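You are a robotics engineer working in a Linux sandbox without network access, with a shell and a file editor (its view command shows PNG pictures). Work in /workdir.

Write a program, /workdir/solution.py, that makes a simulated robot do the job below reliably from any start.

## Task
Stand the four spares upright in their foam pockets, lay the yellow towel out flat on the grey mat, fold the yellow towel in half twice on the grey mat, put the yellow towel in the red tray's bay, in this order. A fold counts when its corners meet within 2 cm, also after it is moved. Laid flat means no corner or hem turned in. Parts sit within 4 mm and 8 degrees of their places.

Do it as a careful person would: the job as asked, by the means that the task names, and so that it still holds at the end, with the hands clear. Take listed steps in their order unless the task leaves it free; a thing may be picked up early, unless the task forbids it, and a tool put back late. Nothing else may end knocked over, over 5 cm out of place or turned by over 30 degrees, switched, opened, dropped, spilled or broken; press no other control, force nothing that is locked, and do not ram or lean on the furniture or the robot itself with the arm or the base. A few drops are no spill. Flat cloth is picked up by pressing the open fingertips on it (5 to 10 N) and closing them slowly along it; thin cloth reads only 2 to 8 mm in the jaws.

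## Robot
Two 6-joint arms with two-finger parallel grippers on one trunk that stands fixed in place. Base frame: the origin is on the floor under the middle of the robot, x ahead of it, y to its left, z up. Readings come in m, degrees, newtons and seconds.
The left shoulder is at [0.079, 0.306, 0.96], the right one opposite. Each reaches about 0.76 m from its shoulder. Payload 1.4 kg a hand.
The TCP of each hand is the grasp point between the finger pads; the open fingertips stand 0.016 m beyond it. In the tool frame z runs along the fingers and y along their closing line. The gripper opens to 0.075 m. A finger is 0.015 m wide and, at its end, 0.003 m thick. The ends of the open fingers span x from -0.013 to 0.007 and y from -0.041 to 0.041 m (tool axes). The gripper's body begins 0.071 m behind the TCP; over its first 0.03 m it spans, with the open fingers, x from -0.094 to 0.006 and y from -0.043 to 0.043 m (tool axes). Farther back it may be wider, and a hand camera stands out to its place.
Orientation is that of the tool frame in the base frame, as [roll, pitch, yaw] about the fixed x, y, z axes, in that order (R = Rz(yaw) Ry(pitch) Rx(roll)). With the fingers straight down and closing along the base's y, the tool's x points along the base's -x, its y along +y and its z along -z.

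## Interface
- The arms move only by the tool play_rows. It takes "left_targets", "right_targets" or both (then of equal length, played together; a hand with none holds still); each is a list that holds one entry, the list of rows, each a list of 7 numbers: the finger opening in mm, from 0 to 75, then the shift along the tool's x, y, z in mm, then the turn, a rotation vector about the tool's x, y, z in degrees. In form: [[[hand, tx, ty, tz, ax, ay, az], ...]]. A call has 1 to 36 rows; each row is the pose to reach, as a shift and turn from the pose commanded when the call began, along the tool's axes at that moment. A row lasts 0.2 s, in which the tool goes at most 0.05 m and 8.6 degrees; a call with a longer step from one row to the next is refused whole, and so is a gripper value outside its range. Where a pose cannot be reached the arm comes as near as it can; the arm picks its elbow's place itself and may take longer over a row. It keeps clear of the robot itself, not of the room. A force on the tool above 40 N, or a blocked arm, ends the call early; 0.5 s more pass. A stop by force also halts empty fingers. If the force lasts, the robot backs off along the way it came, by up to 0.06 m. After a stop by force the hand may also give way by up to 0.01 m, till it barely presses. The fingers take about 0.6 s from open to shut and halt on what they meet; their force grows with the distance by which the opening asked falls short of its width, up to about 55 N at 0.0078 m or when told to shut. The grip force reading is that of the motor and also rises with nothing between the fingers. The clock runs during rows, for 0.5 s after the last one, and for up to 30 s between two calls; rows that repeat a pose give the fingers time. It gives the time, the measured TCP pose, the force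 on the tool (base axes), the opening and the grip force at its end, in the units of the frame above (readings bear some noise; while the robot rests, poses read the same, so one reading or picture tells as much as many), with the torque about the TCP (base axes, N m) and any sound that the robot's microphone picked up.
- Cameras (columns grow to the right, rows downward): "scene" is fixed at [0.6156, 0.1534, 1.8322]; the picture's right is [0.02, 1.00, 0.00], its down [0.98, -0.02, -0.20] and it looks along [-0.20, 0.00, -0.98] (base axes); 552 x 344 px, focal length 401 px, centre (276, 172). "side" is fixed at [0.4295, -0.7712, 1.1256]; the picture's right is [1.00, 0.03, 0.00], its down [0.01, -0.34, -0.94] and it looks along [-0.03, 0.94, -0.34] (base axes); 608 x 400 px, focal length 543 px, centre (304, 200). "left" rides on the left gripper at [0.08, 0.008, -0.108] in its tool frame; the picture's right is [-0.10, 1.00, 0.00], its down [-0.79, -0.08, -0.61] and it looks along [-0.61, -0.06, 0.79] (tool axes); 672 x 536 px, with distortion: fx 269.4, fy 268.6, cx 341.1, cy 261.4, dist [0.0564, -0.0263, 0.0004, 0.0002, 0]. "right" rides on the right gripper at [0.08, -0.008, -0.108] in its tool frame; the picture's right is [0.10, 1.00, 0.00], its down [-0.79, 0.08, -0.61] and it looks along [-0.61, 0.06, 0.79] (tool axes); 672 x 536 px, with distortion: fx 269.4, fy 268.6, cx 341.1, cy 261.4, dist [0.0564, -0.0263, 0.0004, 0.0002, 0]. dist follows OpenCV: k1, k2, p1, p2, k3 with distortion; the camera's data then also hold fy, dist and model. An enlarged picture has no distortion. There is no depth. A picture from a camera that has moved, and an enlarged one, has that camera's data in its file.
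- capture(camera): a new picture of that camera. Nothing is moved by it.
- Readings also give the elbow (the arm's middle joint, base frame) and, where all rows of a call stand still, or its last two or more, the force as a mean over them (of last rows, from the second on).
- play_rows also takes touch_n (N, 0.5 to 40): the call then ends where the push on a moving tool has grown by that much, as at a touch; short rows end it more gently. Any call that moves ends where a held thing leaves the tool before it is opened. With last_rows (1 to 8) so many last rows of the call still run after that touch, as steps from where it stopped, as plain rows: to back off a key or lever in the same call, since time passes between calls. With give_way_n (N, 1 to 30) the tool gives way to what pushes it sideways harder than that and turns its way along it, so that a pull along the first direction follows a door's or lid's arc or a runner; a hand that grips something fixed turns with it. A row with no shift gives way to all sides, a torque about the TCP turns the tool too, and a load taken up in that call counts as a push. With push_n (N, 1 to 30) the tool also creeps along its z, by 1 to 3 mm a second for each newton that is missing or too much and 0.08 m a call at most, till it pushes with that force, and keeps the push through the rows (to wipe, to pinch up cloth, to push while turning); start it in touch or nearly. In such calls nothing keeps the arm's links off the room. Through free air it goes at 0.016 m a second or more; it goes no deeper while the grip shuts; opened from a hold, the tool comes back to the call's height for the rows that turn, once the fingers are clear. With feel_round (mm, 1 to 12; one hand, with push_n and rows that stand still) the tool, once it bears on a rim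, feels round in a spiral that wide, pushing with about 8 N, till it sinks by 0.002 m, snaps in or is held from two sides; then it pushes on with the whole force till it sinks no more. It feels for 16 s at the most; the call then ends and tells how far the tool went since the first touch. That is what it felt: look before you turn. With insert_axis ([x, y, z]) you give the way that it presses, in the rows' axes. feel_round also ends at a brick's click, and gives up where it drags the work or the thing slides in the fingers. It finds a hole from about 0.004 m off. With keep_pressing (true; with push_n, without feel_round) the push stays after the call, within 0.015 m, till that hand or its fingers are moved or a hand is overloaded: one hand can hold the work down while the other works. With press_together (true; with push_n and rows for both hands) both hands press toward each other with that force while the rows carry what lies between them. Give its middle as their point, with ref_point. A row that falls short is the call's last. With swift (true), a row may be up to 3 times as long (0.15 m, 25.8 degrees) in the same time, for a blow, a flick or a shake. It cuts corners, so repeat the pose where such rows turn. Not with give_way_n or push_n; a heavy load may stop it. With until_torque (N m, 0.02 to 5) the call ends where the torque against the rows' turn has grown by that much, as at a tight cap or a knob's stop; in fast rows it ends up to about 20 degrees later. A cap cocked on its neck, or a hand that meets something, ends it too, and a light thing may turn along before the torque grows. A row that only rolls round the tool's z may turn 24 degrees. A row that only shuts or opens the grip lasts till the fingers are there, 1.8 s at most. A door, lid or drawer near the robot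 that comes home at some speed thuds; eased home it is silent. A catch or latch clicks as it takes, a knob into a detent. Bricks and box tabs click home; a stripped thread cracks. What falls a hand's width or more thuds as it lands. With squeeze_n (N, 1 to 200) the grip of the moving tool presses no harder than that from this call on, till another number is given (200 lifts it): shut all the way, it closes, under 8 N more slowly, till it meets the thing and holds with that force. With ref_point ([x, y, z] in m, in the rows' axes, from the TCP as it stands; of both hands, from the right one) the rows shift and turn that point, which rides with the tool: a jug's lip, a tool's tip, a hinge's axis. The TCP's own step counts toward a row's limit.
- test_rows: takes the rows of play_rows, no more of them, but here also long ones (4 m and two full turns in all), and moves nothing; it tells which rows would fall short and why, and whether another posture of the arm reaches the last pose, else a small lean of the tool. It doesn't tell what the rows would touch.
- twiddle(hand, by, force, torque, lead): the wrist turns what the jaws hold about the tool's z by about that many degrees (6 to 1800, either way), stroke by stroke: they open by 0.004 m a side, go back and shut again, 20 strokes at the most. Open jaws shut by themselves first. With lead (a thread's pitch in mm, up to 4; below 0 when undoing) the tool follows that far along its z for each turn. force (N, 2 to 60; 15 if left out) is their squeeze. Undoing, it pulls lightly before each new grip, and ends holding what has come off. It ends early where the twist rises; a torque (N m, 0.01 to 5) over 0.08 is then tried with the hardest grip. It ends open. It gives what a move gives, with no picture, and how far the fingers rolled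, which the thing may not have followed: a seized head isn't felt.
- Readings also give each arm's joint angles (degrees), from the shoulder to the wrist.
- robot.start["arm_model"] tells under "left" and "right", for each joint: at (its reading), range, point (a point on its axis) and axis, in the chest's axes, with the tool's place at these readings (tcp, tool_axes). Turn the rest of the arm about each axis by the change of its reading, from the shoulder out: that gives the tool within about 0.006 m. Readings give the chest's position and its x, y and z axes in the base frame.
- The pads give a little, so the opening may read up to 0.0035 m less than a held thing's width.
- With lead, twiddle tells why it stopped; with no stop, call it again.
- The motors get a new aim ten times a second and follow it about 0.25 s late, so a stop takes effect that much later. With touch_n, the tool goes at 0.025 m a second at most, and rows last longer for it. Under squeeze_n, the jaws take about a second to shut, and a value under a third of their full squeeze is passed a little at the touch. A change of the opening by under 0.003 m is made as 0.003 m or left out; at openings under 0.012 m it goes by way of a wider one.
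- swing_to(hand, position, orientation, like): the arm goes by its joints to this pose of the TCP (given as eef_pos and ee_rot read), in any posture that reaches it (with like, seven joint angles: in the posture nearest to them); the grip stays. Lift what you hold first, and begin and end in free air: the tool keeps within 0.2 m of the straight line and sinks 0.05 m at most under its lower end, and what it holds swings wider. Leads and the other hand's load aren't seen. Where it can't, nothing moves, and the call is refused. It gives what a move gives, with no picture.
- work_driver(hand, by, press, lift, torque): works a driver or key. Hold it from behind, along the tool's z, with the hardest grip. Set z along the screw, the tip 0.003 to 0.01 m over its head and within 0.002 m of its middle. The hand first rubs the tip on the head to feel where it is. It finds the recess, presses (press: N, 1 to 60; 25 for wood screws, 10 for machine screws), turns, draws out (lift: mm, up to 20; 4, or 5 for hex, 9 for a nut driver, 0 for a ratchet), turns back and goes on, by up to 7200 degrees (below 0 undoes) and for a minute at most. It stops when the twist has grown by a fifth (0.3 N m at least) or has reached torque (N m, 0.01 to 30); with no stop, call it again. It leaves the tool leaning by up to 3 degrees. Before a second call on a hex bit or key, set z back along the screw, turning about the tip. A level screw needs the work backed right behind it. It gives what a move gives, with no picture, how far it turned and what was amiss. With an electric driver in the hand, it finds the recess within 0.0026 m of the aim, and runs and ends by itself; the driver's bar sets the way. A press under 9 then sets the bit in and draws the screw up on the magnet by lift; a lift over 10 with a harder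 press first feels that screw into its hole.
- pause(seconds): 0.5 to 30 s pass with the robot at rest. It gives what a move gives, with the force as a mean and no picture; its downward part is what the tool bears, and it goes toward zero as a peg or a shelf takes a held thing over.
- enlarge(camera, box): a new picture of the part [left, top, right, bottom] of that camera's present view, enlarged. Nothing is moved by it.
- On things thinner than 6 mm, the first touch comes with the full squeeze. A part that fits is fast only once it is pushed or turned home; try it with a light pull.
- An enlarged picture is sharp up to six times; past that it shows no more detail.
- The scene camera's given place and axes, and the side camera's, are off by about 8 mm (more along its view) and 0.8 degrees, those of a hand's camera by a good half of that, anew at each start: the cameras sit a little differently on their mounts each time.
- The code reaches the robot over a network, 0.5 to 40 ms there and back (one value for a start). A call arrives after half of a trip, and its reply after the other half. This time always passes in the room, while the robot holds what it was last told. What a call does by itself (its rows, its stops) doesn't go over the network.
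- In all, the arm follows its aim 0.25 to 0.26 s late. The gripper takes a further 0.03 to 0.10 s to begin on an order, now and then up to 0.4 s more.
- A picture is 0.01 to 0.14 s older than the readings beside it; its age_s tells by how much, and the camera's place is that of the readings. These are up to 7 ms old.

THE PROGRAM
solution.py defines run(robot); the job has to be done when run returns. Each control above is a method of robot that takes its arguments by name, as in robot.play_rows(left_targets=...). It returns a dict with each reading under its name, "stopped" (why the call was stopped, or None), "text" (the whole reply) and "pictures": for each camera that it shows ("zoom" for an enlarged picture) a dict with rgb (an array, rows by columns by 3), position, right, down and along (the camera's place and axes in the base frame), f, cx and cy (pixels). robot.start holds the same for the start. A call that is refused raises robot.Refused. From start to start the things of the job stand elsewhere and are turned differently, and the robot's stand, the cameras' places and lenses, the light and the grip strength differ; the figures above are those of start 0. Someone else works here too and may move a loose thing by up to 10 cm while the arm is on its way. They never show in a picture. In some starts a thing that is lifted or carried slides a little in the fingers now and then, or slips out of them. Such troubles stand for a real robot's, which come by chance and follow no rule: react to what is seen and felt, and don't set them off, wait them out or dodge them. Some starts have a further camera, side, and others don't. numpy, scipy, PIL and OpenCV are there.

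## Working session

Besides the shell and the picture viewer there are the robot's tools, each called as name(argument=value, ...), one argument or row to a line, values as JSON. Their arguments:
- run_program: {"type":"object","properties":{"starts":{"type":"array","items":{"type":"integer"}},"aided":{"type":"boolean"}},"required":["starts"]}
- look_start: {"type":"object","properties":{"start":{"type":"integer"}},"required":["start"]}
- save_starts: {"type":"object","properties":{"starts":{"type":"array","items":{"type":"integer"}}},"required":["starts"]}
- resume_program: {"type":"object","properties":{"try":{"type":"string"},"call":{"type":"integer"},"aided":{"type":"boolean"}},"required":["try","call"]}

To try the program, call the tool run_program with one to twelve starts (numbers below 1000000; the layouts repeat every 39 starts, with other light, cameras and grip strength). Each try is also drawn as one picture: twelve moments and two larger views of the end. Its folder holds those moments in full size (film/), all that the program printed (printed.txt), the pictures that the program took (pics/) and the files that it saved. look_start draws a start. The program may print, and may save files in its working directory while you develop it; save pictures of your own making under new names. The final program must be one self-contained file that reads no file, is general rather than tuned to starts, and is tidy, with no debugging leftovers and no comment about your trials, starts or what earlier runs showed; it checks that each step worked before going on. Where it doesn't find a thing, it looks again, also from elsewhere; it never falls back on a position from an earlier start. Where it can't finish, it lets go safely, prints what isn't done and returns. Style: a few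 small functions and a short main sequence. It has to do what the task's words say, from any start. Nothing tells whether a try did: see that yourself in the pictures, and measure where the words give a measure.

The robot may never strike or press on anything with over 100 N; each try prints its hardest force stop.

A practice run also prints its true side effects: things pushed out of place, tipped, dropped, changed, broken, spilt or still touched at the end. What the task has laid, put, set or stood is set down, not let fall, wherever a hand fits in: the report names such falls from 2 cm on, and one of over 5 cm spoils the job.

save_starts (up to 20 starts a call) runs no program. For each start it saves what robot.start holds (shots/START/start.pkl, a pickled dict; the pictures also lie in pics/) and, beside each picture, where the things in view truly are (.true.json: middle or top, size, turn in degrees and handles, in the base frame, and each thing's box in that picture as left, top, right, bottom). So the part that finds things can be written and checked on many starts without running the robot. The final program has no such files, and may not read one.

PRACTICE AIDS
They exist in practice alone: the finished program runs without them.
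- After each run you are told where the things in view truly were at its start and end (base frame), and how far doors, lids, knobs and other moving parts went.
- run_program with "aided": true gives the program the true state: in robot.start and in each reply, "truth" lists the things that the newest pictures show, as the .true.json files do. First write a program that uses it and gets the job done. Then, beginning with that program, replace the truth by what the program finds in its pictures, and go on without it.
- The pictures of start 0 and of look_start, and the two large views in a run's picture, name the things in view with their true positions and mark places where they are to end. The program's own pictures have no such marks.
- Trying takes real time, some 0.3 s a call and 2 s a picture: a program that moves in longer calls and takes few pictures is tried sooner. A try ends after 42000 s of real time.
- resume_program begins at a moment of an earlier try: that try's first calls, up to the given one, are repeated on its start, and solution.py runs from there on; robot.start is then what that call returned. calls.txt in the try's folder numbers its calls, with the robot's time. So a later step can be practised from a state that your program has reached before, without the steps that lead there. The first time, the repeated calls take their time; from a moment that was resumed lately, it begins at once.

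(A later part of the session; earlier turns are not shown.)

```bash
cd /workdir; ls; ls src dev; wc -l src/*.py; cat solution.py; cat dev/aid.py
```

```text
dev
mont.py
pics
runs
shots
solution.py
src
start0
v
dev:
__pycache__
aid.py
an1.py
an2.py
an3.py
an4.py
an5.py
bundle.py
cases.py
corner.py
crop.py
ctx.sh
ed.py
exp_stow.py
fake.py
fl.sh
fl2.py
head.py
kin.py
lg.sh
lib.py
mot.py
old_towel.py
poses.pkl
show.py
src_012
src_013
src_015
src_017
src_018
src_021
src_023
src_025
src_026
src_027
t1.py
t10.py
t11.py
t12.py
t13.py
t14.py
t15.py
t16.py
t17.py
t18.py
t19.py
t2.py
t20.py
t21.py
t22.py
t23.py
t24.py
t25.py
t26.py
t27.py
t28.py
t29.py
t3.py
t30.py
t31.py
t32.py
t33.py
t34.py
t35.py
t36.py
t37.py
t38.py
t39.py
t4.py
t40.py
t41.py
t42.py
t43.py
t44.py
t45.py
t46.py
t47.py
t48.py
t49.py
t5.py
t50.py
t51.py
t52.py
t53.py
t54.py
t55.py
t56.py
t6.py
t7.py
t8.py
t9.py
top.py
vis0.py
zoomv.py

src:
a_base.py
b_sight.py
c_arm.py
d_room.py
e_spare_sight.py
f_spare_plans.py
g_spare_moves.py
h_outline.py
i_cloth.py
j_towel.py
k_folds.py
l_main.py
   128 src/a_base.py
   221 src/b_sight.py
   357 src/c_arm.py
    65 src/d_room.py
   221 src/e_spare_sight.py
   136 src/f_spare_plans.py
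   256 src/g_spare_moves.py
   103 src/h_outline.py
   197 src/i_cloth.py
   183 src/j_towel.py
   120 src/k_folds.py
    98 src/l_main.py
  2085 total
import glob, traceback
for _f in sorted(glob.glob('/workdir/src/[a-z]_*.py'))+['/workdir/dev/aid.py']: exec(compile(open(_f).read(),_f,'exec'))
_run=run
def run(robot):
    global LIMIT
    LIMIT=720
    note('WALL',time.ctime(),which(robot),P)
    try: _run(robot)
    except Exception: note('END',traceback.format_exc())
    note('END',time.ctime())
LOOKS=False
def which(robot):
    import glob,json
    p=robot.start['pictures']; f=p.get('scene',p.get('zoom'))['position']
    for d in glob.glob('/workdir/shots/*/pics/000_scene.json'):
        if np.allclose(json.load(open(d))['position'],f,atol=1e-4): return int(d.split('/')[3])
def to_bench(rig,P):
    M=np.array(rig.truth['grey mat']['top']); return rig.bench.mat.centre+(np.array(P)-M)@rig.bench.mat.axes.T
def report(rig,o):
    b=o.box(); s=f"box {(b.size*1000).round()} at {((b.centre-rig.bench.mat.centre)[:2]*1000).round()} yaw {np.degrees(b.yaw):.1f} area {o.area/np.prod(TOWEL_SIZE):.3f}"
    t=getattr(rig,'truth',{}).get('yellow towel')
    if t:
        C=to_bench(rig,t['own_corners']); s+=f" TRUE {np.round((C-rig.bench.mat.centre)*1000).astype(int).tolist()} open {t['lies_open']} d01,12,23,30,02,13={[round(1000*norm((C[i]-C[j])[:2])) for i,j in ((0,1),(1,2),(2,3),(3,0),(0,2),(1,3))]}"
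    note('TOWEL',rig.kept,rig.t,s)
def rel(rig,p): return np.round((p-rig.bench.mat.centre)*1000).astype(int).tolist()
def glance(rig,tag):
    rig.call('enlarge',camera='scene',box=[0,0,*rig.scene['rgb'].shape[1::-1]])
    t=getattr(rig,'truth',{}).get('yellow towel')
    if t: note('GLANCE',tag,rig.t,rel(rig,to_bench(rig,t['own_corners'])),{h:(rel(rig,a.pose[0]),a.width) for h,a in rig.arm.items() if a.opening==0})
def true_part(rig,name):
    t=rig.truth[name]; return to_bench(rig,t['centre']),t
LIMIT=600; TRIALS=4; MIN_TRIALS=1; RNG=np.random.default_rng(); P=dict(gap=.007,press=7.0,push=3.0,scoop=.44,loose=.001,tab1=.018,shear=.004,short1={'left':-.003,'right':.007},away=((.004,.007),(.008,.016),(.016,.035),(.016,.06)),wide=.03,tolerance=.016,reach1=.235,arch1=((.2,.5),(.5,.48),(.78,.3),(.93,.15)),lean1=.5,end1=.011,
  inset2=.062,tab2=.030,short2=.015,aside2=0.007,reach2=.33,arch2=((.2,.3),(.5,.5),(.75,.38),(.93,.14)),lean2=.95,end2=.019,
  inset3=.028,tab3=.040,undo=.005,lean3=.78,goal3=0.008,lifting=((.2,.36),(.45,.8),(.55,1.38)),laying=((.95,1.38),(.95,1.05),(.85,.88),(.5,.58),(.1,.24),(0,.12)),pat=.024,patn=4.0,under=.012,excess=.022,fill=.86)
TN={'crimp box':'crimp box','flux jar':'flux jar','solder reel':'small solder reel','capacitor':'white run capacitor'}
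def tell(rig,tag,spare=None):
    for s in [spare] if spare else rig.spares:
        t=getattr(rig,'truth',{}).get(TN[s.name]); line=f"{tag} {s.name} t={rig.t} "
        if s.pose: line+=f"at {s.pose[0].round(3)} tilt {np.degrees(tilt(s.pose[1][:,2])):.1f} seat {((s.pose[0]-s.seat(rig.bench.foam.pose)[0])*1000).round(1)} {s.seated}"
        else: line+='NOT FOUND'
        if t and 'grey mat' in rig.truth:
            c=to_bench(rig,t['centre']); line+=f" | true tilt {t['tilt']} foot {t['foot_top_z'][0]}"
            line+=f" err {((s.pose[0]+s.pose[1][:,2]*(.003 if s.name=='capacitor' else 0)-c)*1000).round(1)}" if s.pose else f" at {c}"
        note('SPARE',line)
def trial_report(move,foam,toe,way,before,n):
    s,a=move.spare,move.arm; off,R=compose(inverse(s.seat(foam)),s.pose); w=move.target[1]@unit(toe); t=getattr(move.rig,'truth',{}).get(TN[s.name],{})
    note('TRIAL',s.name.split()[-1],'ok' if s.is_sunk(foam) else 'BAD',f"true {t.get('foot_top_z',[0])[0]} {t.get('tilt')} sq {s.squeeze} dirtool {np.degrees(bearing(a.pose[1].T@w)):.0f} dirout {np.degrees((bearing(w)-bearing(a.pose[0]-a.base)+np.pi)%(2*np.pi)-np.pi):.0f} n {n} dz {1000*(a.pose[0]-way[-1][0])[2]:.1f} off {(off*1000).round(1)} tilt {np.degrees(tilt(R[:,2])):.1f} yaw {np.degrees(np.arcsin(R[0,1])):.1f} slip {np.degrees(norm(angle_of(before[1].T@move.grasp[1])[:2])):.1f}")
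def revive(robot,run,n):
    """A rig for a resumed try, from the n-th kept view of that run."""
    k=pickle.load(open(glob.glob(f'/workdir/runs/{run}/v{n:03d}_*.pkl')[0],'rb')); now=robot.start; r=copy.copy(robot)
    class R:
        start=pickle.load(open(f"/workdir/shots/{run.split('start')[1]}/start.pkl",'rb'))
        def __getattr__(s,name): return getattr(robot,name)
    rig=Rig(R()); B=rig.bench=Bench.__new__(Bench); B.eye=k['bench']['eye']; rig.kept=n; rig.truth=k['truth']; rig.t=k['t']
    for name in ('mat','tray','board'): setattr(B,name,Rect(*k['bench'][name]))
    v=View(rig.scene,B.eye); B.grey=v.find_grey(B.mat.centre,0.42)
    for h,a in rig.arm.items():
        a.error=k['arms'][h]['error']; a.true=Chain(a.start,h,a.error[:12]); a.doubt=spread([.005]*6,[.002]*3,[.002]*3,[.0005]*3,[.002]*3)
    rig.call('pause',seconds=0.5)
    for h,a in rig.arm.items():
        p,Rm=a.command=raised(a.reading,0.005); a.opening=a.width
        rig.call('swing_to',hand=h,position=(p-FINGERTIP*Rm[:,2]).tolist(),like=a.angles,orientation=Rotation.from_matrix(Rm).as_euler('xyz',degrees=True).tolist()); a.aim=a.pose; a.q_seen=a.q
    rig.terrain=Terrain(B,rig.spares); return rig
VARIANTS=[]
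def inspect(rig,last,outline):
    t=getattr(rig,'truth',{}).get('yellow towel')
    if t and last in (fold_away,fold_across,turn_bundle,stow):
        C=to_bench(rig,t['own_corners']); D=[norm((a-b)[:2]) for a,b in itertools.combinations(C,2)]
        note('SPREAD',last.__name__,rig.kept,[round(1000*d) for d in sorted(D)][:2 if max(D)>.15 else 6],{k:P[k] for k in (VARIANTS[0] if VARIANTS else ())})
    if last is fold_away and VARIANTS: VARIANTS.append(VARIANTS.pop(0)); P.update(VARIANTS[0])
def measured(rig,corner,layers,seen,points):
    t=getattr(rig,'truth',{}).get('yellow towel'); true=None
    if t:
        C=sorted(to_bench(rig,t['own_corners']),key=lambda p:norm(p-corner))[:layers]; true=round(1000*max(norm((a-b)[:2]) for a in C for b in C))
    note('MISFIT',rig.kept,layers,'true',true,'seen',round(1000*seen),'with covered',round(1000*max(norm((p-q)[:2]) for p in points for q in points)),rel(rig,np.array(points)))
```

```bash
cd /workdir; cat src/a_base.py src/b_sight.py
```

```text
"""Stands four spares in their foam pockets, then spreads, folds and stows the yellow towel."""
import contextlib
import copy
import functools
import itertools

import cv2
import numpy as np
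from scipy import ndimage
from scipy.optimize import lsq_linear
from scipy.spatial.transform import Rotation
import pickle, time  #dbg
LOG = []  #dbg
def note(*words):  #dbg
    if not LOG: LOG.append(open('log.txt', 'a', buffering=1)); np.set_printoptions(precision=4, suppress=True, linewidth=220)  #dbg
    print(*words, file=LOG[0])  #dbg

HANDS = ("left", "right")
SIDE, OTHER = {"left": 1, "right": -1}, {"left": "right", "right": "left"}
X, Y, Z = np.eye(3)

# Sizes in metres.
TABLE, TABLE_SIZE, TABLE_SHIFT = 0.735, (0.58, 1.2), 0.05
MAT_SIZE = (0.45, 0.70)
TRAY_SIZE, TRAY_RIM = (0.36, 0.23), TABLE + 0.030
BAY_SIZE, BAY_SHIFT, BAY_FLOOR = (0.27, 0.224), 0.042, TABLE + 0.004
FOAM_SIZE, FOAM_SHIFT, FOAM_TOP, POCKET_FLOOR = (0.084, 0.224), -0.135, TABLE + 0.020, TABLE + 0.006
BOARD_SIZE, BOARD_TOP = (0.32, 0.13), TABLE + 0.009
DECK_SIZE, DECK_TOP, TRAVEL = (0.35, 0.88), 0.865, 0.91
FINGERTIP = 0.016


class Trouble(Exception):
    """A step could not be done."""


# ---------------------------------------------------------------- geometry

def norm(v):
    return float(np.linalg.norm(v))


def first(items):
    return items[0]


def unit(v):
    return np.asarray(v, float) / max(norm(v), 1e-9)


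def turn(vector):
    return cv2.Rodrigues(np.asarray(vector, float))[0]


def angle_of(R):
    return Rotation.from_matrix(R).as_rotvec()


def aligned(a, b):
    """The least turn that brings direction a to direction b."""
    return turn(unit(np.cross(a, b)) * np.arctan2(norm(np.cross(a, b)), a @ b))


def heading(yaw):
    return np.array([np.cos(yaw), np.sin(yaw), 0.0])


def bearing(v):
    return float(np.arctan2(v[1], v[0]))


def at_height(p, z):
    return np.array([p[0], p[1], z], float)


def tilt(axis):
    return float(np.arccos(np.clip(axis[2], -1, 1)))


def compose(a, b):
    """Pose b, which is given in the frame of pose a, in the base frame."""
    return a[0] + a[1] @ b[0], a[1] @ b[1]


def inverse(pose):
    return -pose[1].T @ pose[0], pose[1].T


def placed(pose, points):
    return pose[0] + points @ pose[1].T


def raised(pose, height):
    return pose[0] + height * Z, pose[1]


def shifted(pose, change, pivot):
    """A pose moved by change[:3] and turned about the pivot by change[3:]."""
    Q = turn(change[3:])
    return pivot + change[:3] + Q @ (pose[0] - pivot), Q @ pose[1]


def hand_down(closing, pitch=0.0):
    """The tool with its fingers down and closing along a level line, pitched about that line."""
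    y = unit(at_height(closing, 0))
    return turn(-y * pitch) @ np.c_[np.cross(y, -Z), y, -Z]


class Rect:
    """A level rectangle; its first axis points along yaw."""

    def __init__(self, centre, yaw, size):
        self.centre, self.yaw, self.size = np.array(centre, float), yaw, np.array(size, float)
        self.axes = turn(Z * yaw)
        self.pose = self.centre, self.axes

    def point(self, a, b, up=0.0):
        return self.centre + self.axes @ [a, b, up]

    def local(self, points):
        return (np.asarray(points) - self.centre) @ self.axes

    def outside(self, points):
        """How far points lie beyond the outline; negative inside."""
        return (np.abs(self.local(points)[..., :2]) - self.size / 2).max(-1)

    def corners(self):
        return np.array([self.point(*self.size * signs / 2) for signs in ((-1, -1), (1, -1), (1, 1), (-1, 1))])


# ---------------------------------------------------------------- pictures

GREY, DARK, WHITE, WOOD, RED, PALE, YELLOW, AMBER, GREEN, NAVY, BLUE, UNSEEN = (1 << i for i in range(12))
DULL, ANY = GREY | DARK | WHITE, UNSEEN - 1


class View:
    """A picture with its camera, and a colour class for each pixel."""

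    def __init__(self, picture, pose=None):
        self.picture, self.rgb = picture, picture["rgb"].astype(np.float32)
        self.pose = pose or self.stated_pose(picture)
        self.focal = np.array([picture["f"], picture.get("fy", picture["f"])])
        self.middle = np.array([picture["cx"], picture["cy"]]) - 0.5
        self.dist = np.array(picture.get("dist", np.zeros(5)), float)
        self.limit = np.array(self.rgb.shape[1::-1]) - 1

    @staticmethod
    def stated_pose(picture):
        u, _, v = np.linalg.svd(np.c_[picture["right"], picture["down"], picture["along"]])
        return np.array(picture["position"], float), u @ v

    def project(self, points, pose=None):
        eye, R = pose or self.pose
        P = (np.asarray(points, float) - eye) @ R
        flat = np.clip(P[..., :2] / np.maximum(P[..., 2:], 1e-6), -3, 3)
        x, y = flat[..., 0], flat[..., 1]
        r = np.minimum(x * x + y * y, 2.8)
        k1, k2, p1, p2, _ = self.dist
        g = 1 + k1 * r + k2 * r * r
        bent = [x * g + 2 * p1 * x * y + p2 * (r + 2 * x * x), y * g + p1 * (r + 2 * y * y) + 2 * p2 * x * y]
        return np.stack(bent, -1) * self.focal + self.middle

    def rays(self, pixels):
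        K = np.array([[self.focal[0], 0, self.middle[0]], [0, self.focal[1], self.middle[1]], [0, 0, 1]])
        flat = cv2.undistortPoints(np.asarray(pixels, float).reshape(-1, 1, 2), K, self.dist).reshape(-1, 2)
        return np.c_[flat, np.ones(len(flat))] @ self.pose[1].T

    def on_level(self, pixels, z):
        rays = self.rays(pixels)
        return self.pose[0] + rays * ((z - self.pose[0][2]) / rays[:, 2])[:, None]

    def holds(self, pixels, margin=0):
        return ((pixels >= margin) & (pixels <= self.limit - margin)).all(-1)

    def sample(self, image, pixels):
        at = np.asarray(pixels, np.float32)
        grid = at.reshape(-1, at.shape[-2], 2)
        values = cv2.remap(image, grid[..., 0], grid[..., 1], cv2.INTER_LINEAR, borderMode=cv2.BORDER_REPLICATE)
        return values.reshape(at.shape[:-1] + image.shape[2:])

    def classes_at(self, pixels):
        i = np.clip(np.rint(pixels), 0, self.limit).astype(int)
        return np.where(self.holds(pixels), self.classes[i[..., 1], i[..., 0]], UNSEEN)

    def tones(self):
        light = np.log(cv2.GaussianBlur(self.rgb, (0, 0), 0.8) + 4)
        return np.dstack([light[..., 0] - light[..., 1], light[..., 2] - light[..., 1], light[..., 1]])

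    def find_grey(self, centre, size):
        """The tone of the mat, which is sought in a square round the centre."""
        pixels = self.project(level_grid(centre, (size, size), 0.016).reshape(-1, 3))
        seen = self.sample(self.tones(), pixels)[self.holds(pixels)]
        seen = seen[(np.abs(seen[:, 0] + 0.06) < 0.15) & (seen[:, 1] > -0.08) & (seen[:, 1] < 0.4)]
        if len(seen) < 10:
            raise Trouble("the mat is not in view")
        return np.median(seen[seen[:, 2] > np.percentile(seen[:, 2], 90) - 0.45], 0)

    def classify(self, grey):
        """Sorts the pixels by their colour relative to that of the mat."""
        self.grey, self.tone = grey, self.tones() - np.float32(grey)
        red, blue, bright = self.tone.transpose(2, 0, 1)
        rules = {RED: (red > 0.5) & (blue > -0.5) & (bright + red > -1.2), YELLOW: (blue < -0.6) & (red > 0.05),
                 AMBER: (blue < -0.47) & (red > 0.25), GREEN: (red < -0.45) & (blue < -0.25),
                 BLUE: (blue > 0.3) & (blue + 0.55 * red > 0.21) | (blue > 0.42),
                 NAVY: (blue > 0.18) & (red < -0.13), DARK: bright < -0.8, PALE: (red < -0.06) & (blue < -0.05),
                 WOOD: (blue < -0.19) & (red > 0.04), WHITE: (blue < 0.25 * (bright - 0.3).clip(-0.2)) & (red < 0.14)}
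        self.classes = np.select(list(rules.values()), list(rules), GREY).astype(np.int16)
        return self

    def edge_offsets(self, pixels, normals, inner, outer, reach):
        """How far along each normal the picture changes from the inner colours to the outer ones.

        Where the outer colours include the inner ones, it has to get brighter."""
        steps = np.arange(-reach - 4, reach + 5)
        probes = pixels[:, None] + steps[None, :, None] * normals[:, None]
        classes, colours = self.classes_at(probes), self.sample(self.rgb, probes)
        before, after = classes & inner[:, None] > 0, classes & outer[:, None] > 0
        slope = np.zeros(classes.shape)
        slope[:, 1:-1] = np.linalg.norm(colours[:, 2:] - colours[:, :-2], axis=2)
        score = slope / (1 + (steps / (0.7 * reach + 1)) ** 2)
        score[:, 4:-4] *= before[:, 1:-7] & before[:, 2:-6] & after[:, 6:-2] & after[:, 7:-1]
        score[:, 1:-1] *= (inner & ~outer > 0)[:, None] | (colours[:, 2:, 1] > colours[:, :-2, 1])
        rows, peak = np.arange(len(pixels)), score[:, 4:-4].argmax(1) + 4
        a, b, c = (slope[rows, peak + k] for k in (-1, 0, 1))
        return steps[peak] + np.clip(0.5 * (a - c) / np.minimum(a - 2 * b + c, -1e-3), -1, 1), score[rows, peak] > 3


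def level_grid(centre, size, step):
    a, b = (np.arange(-s / 2, s / 2 + 1e-6, step) for s in size)
    return centre + np.stack(np.meshgrid(a, b, [0], indexing="ij"), -1)[:, :, 0]


def outline(rect, inner, outer, eye=None, heights=(TABLE,) * 4, step=0.008):
    """Edge samples of a rectangle: rows of point, step to the next, inner and outer colours.

    With an eye, the sides that face it are taken at these heights."""
    rows, corners = [], rect.corners()
    for a, b, height in zip(corners, np.roll(corners, -1, 0), heights):
        points = np.linspace(a, b, round(norm(b - a) / step + 0.1))[1:-1]
        if eye is not None and (eye - a) @ np.cross(b - a, Z) > 0:
            points[:, 2] = height
        rows.append(np.c_[points, np.tile([*(points[1] - points[0]), inner, outer], (len(points), 1))])
    return np.vstack(rows)


def tray_edges(tray, eye, step=0.008):
    foam = Rect(at_height(tray.point(FOAM_SHIFT, 0), FOAM_TOP), tray.yaw, FOAM_SIZE)
    return np.vstack([outline(tray, RED, DULL | WOOD, eye, step=step),
                      outline(foam, DULL, RED, eye, (TRAY_RIM, BAY_FLOOR, TRAY_RIM, TRAY_RIM), step)])


def fit_edges(view, model, prior, reaches):
    """Finds the parameters with which model(parameters), a camera pose and edge samples, fits the view.

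    Returns them with their covariance and the indices of the samples that agree."""
    x, stiffness = np.zeros(len(prior)), np.linalg.inv(prior)
    for reach in reaches:
        pose, edges = model(x)
        pixels = view.project(edges[:, :3], pose)
        along = view.project(edges[:, :3] + 0.1 * edges[:, 3:6], pose) - pixels
        normals = along[:, ::-1] * [-1, 1] / np.linalg.norm(along, axis=1, keepdims=True).clip(1e-9)
        offsets, found = view.edge_offsets(pixels, normals, *edges[:, 6:].T.astype(int), reach)
        nudged = (model(x + d) for d in np.eye(len(x)) * 1e-6)
        moves = [((view.project(e[:, :3], p) - pixels) * normals).sum(1) / 1e-6 for p, e in nudged]
        misfit, J, step = -offsets[found], np.transpose(moves)[found], np.zeros(len(x))
        for share in (0.5, 0.35, 0.25, 0.18, 0.18):
            error, scale = misfit + J @ step, max(0.6, reach * share)
            weight = 1 / (2 * scale * (1 + (error / scale) ** 2)) ** 2
            H = J.T @ (J * weight[:, None]) + stiffness
            step -= np.linalg.solve(H, J.T @ (weight * error) + stiffness @ (x + step))
        x = x + step
    return x, np.linalg.inv(H), np.flatnonzero(found)[np.abs(misfit + J @ step) < 0.4 * reach]


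def spread(*sigmas):
    return np.diag(np.hstack(sigmas).astype(float) ** 2)


def find_rect(view, size, z, own, around):
    """The rectangle of this size, in front of the robot, that best holds its own colours within the others."""
    step, rim = 0.005, 7
    centre = np.array([0.45, 0.1, z])
    cells = np.rint(np.array(size) / step).astype(int)
    best = -np.inf, None
    for yaw in np.radians(np.arange(-60, 61, 3)):
        grid = centre + level_grid(np.zeros(3), (1.4, 1.4), step) @ turn(Z * yaw).T
        classes = view.classes_at(view.project(grid))
        score = ((classes & own > 0).astype(np.float32) - (classes & around > 0)) * (grid[..., 0] > 0.17)
        inside, ringed = (cv2.boxFilter(score, -1, tuple((cells + k)[::-1].tolist()), normalize=False,
                                        borderType=cv2.BORDER_CONSTANT) for k in (0, 2 * rim))
        total = inside - (ringed - inside).clip(0) - 0.7 * (ringed - inside).clip(max=0)
        peak = np.unravel_index(total.argmax(), total.shape)
        if total[peak] > best[0]:
            best = total[peak], Rect(grid[peak], yaw, size)
    return best[1]


class Bench:
    """Where the mat, the tray and the board lie, and where the scene camera truly is."""

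    def __init__(self, picture):
        view = View(picture)
        view.classify(view.find_grey([0.45, 0.1, TABLE], 0.5))
        self.mat = find_rect(view, MAT_SIZE, TABLE, GREY, WOOD)
        self.grey = view.classify(view.find_grey(self.mat.centre, 0.42)).grey
        self.eye = view.pose
        self.find_loose(view)
        self.refine(view, camera=1.0)

    def follow(self, view):
        """Finds the tray and the board anew if a scene view no longer shows them where they were."""
        strange = [np.mean(view.classes_at(view.project(placed(rect.pose, level_grid(0 * Z, rect.size, 0.01))))
                           & (WOOD | GREY) > 0) for rect in (self.bay, self.board)]
        if strange[0] > 0.1 or strange[1] > 0.15:
            note("MOVED", strange)  #dbg
            self.find_loose(view)
        self.refine(view, camera=0.01)

    def find_loose(self, view):
        bay = find_rect(view, np.add(BAY_SIZE, 0.006), TRAY_RIM - 0.012, RED, DULL | WOOD)
        self.tray = Rect(at_height(bay.point(-BAY_SHIFT, 0), TRAY_RIM), bay.yaw, TRAY_SIZE)
        self.board = find_rect(view, BOARD_SIZE, BOARD_TOP, PALE, GREY | WOOD)

    @property
    def foam(self):
        return Rect(at_height(self.tray.point(FOAM_SHIFT, 0), FOAM_TOP), self.tray.yaw, FOAM_SIZE)

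    @property
    def bay(self):
        return Rect(at_height(self.tray.point(BAY_SHIFT, 0), BAY_FLOOR), self.tray.yaw, BAY_SIZE)

    def edges(self, eye, rects=None):
        mat, tray, board = rects or (self.mat, self.tray, self.board)
        return np.vstack([outline(mat, DULL, WOOD), outline(board, PALE | WHITE, GREY | DARK | WOOD),
                          tray_edges(tray, eye)])

    def refine(self, view, camera):
        def guess(x):
            rects = [Rect(r.centre + [a, b, 0], r.yaw + c, r.size)
                     for r, (a, b, c) in zip((self.mat, self.tray, self.board), x[6:].reshape(3, 3))]
            return shifted(self.eye, x[:6], self.eye[0]), rects

        def model(x):
            pose, rects = guess(x)
            return pose, self.edges(self.eye[0], rects)

        prior = spread([0.01 * camera] * 3, [0.014 * camera] * 3, [0.02, 0.02, 0.05] * 3)
        self.eye, (self.mat, self.tray, self.board) = guess(fit_edges(view, model, prior, (12, 8, 5, 3, 3))[0])
```

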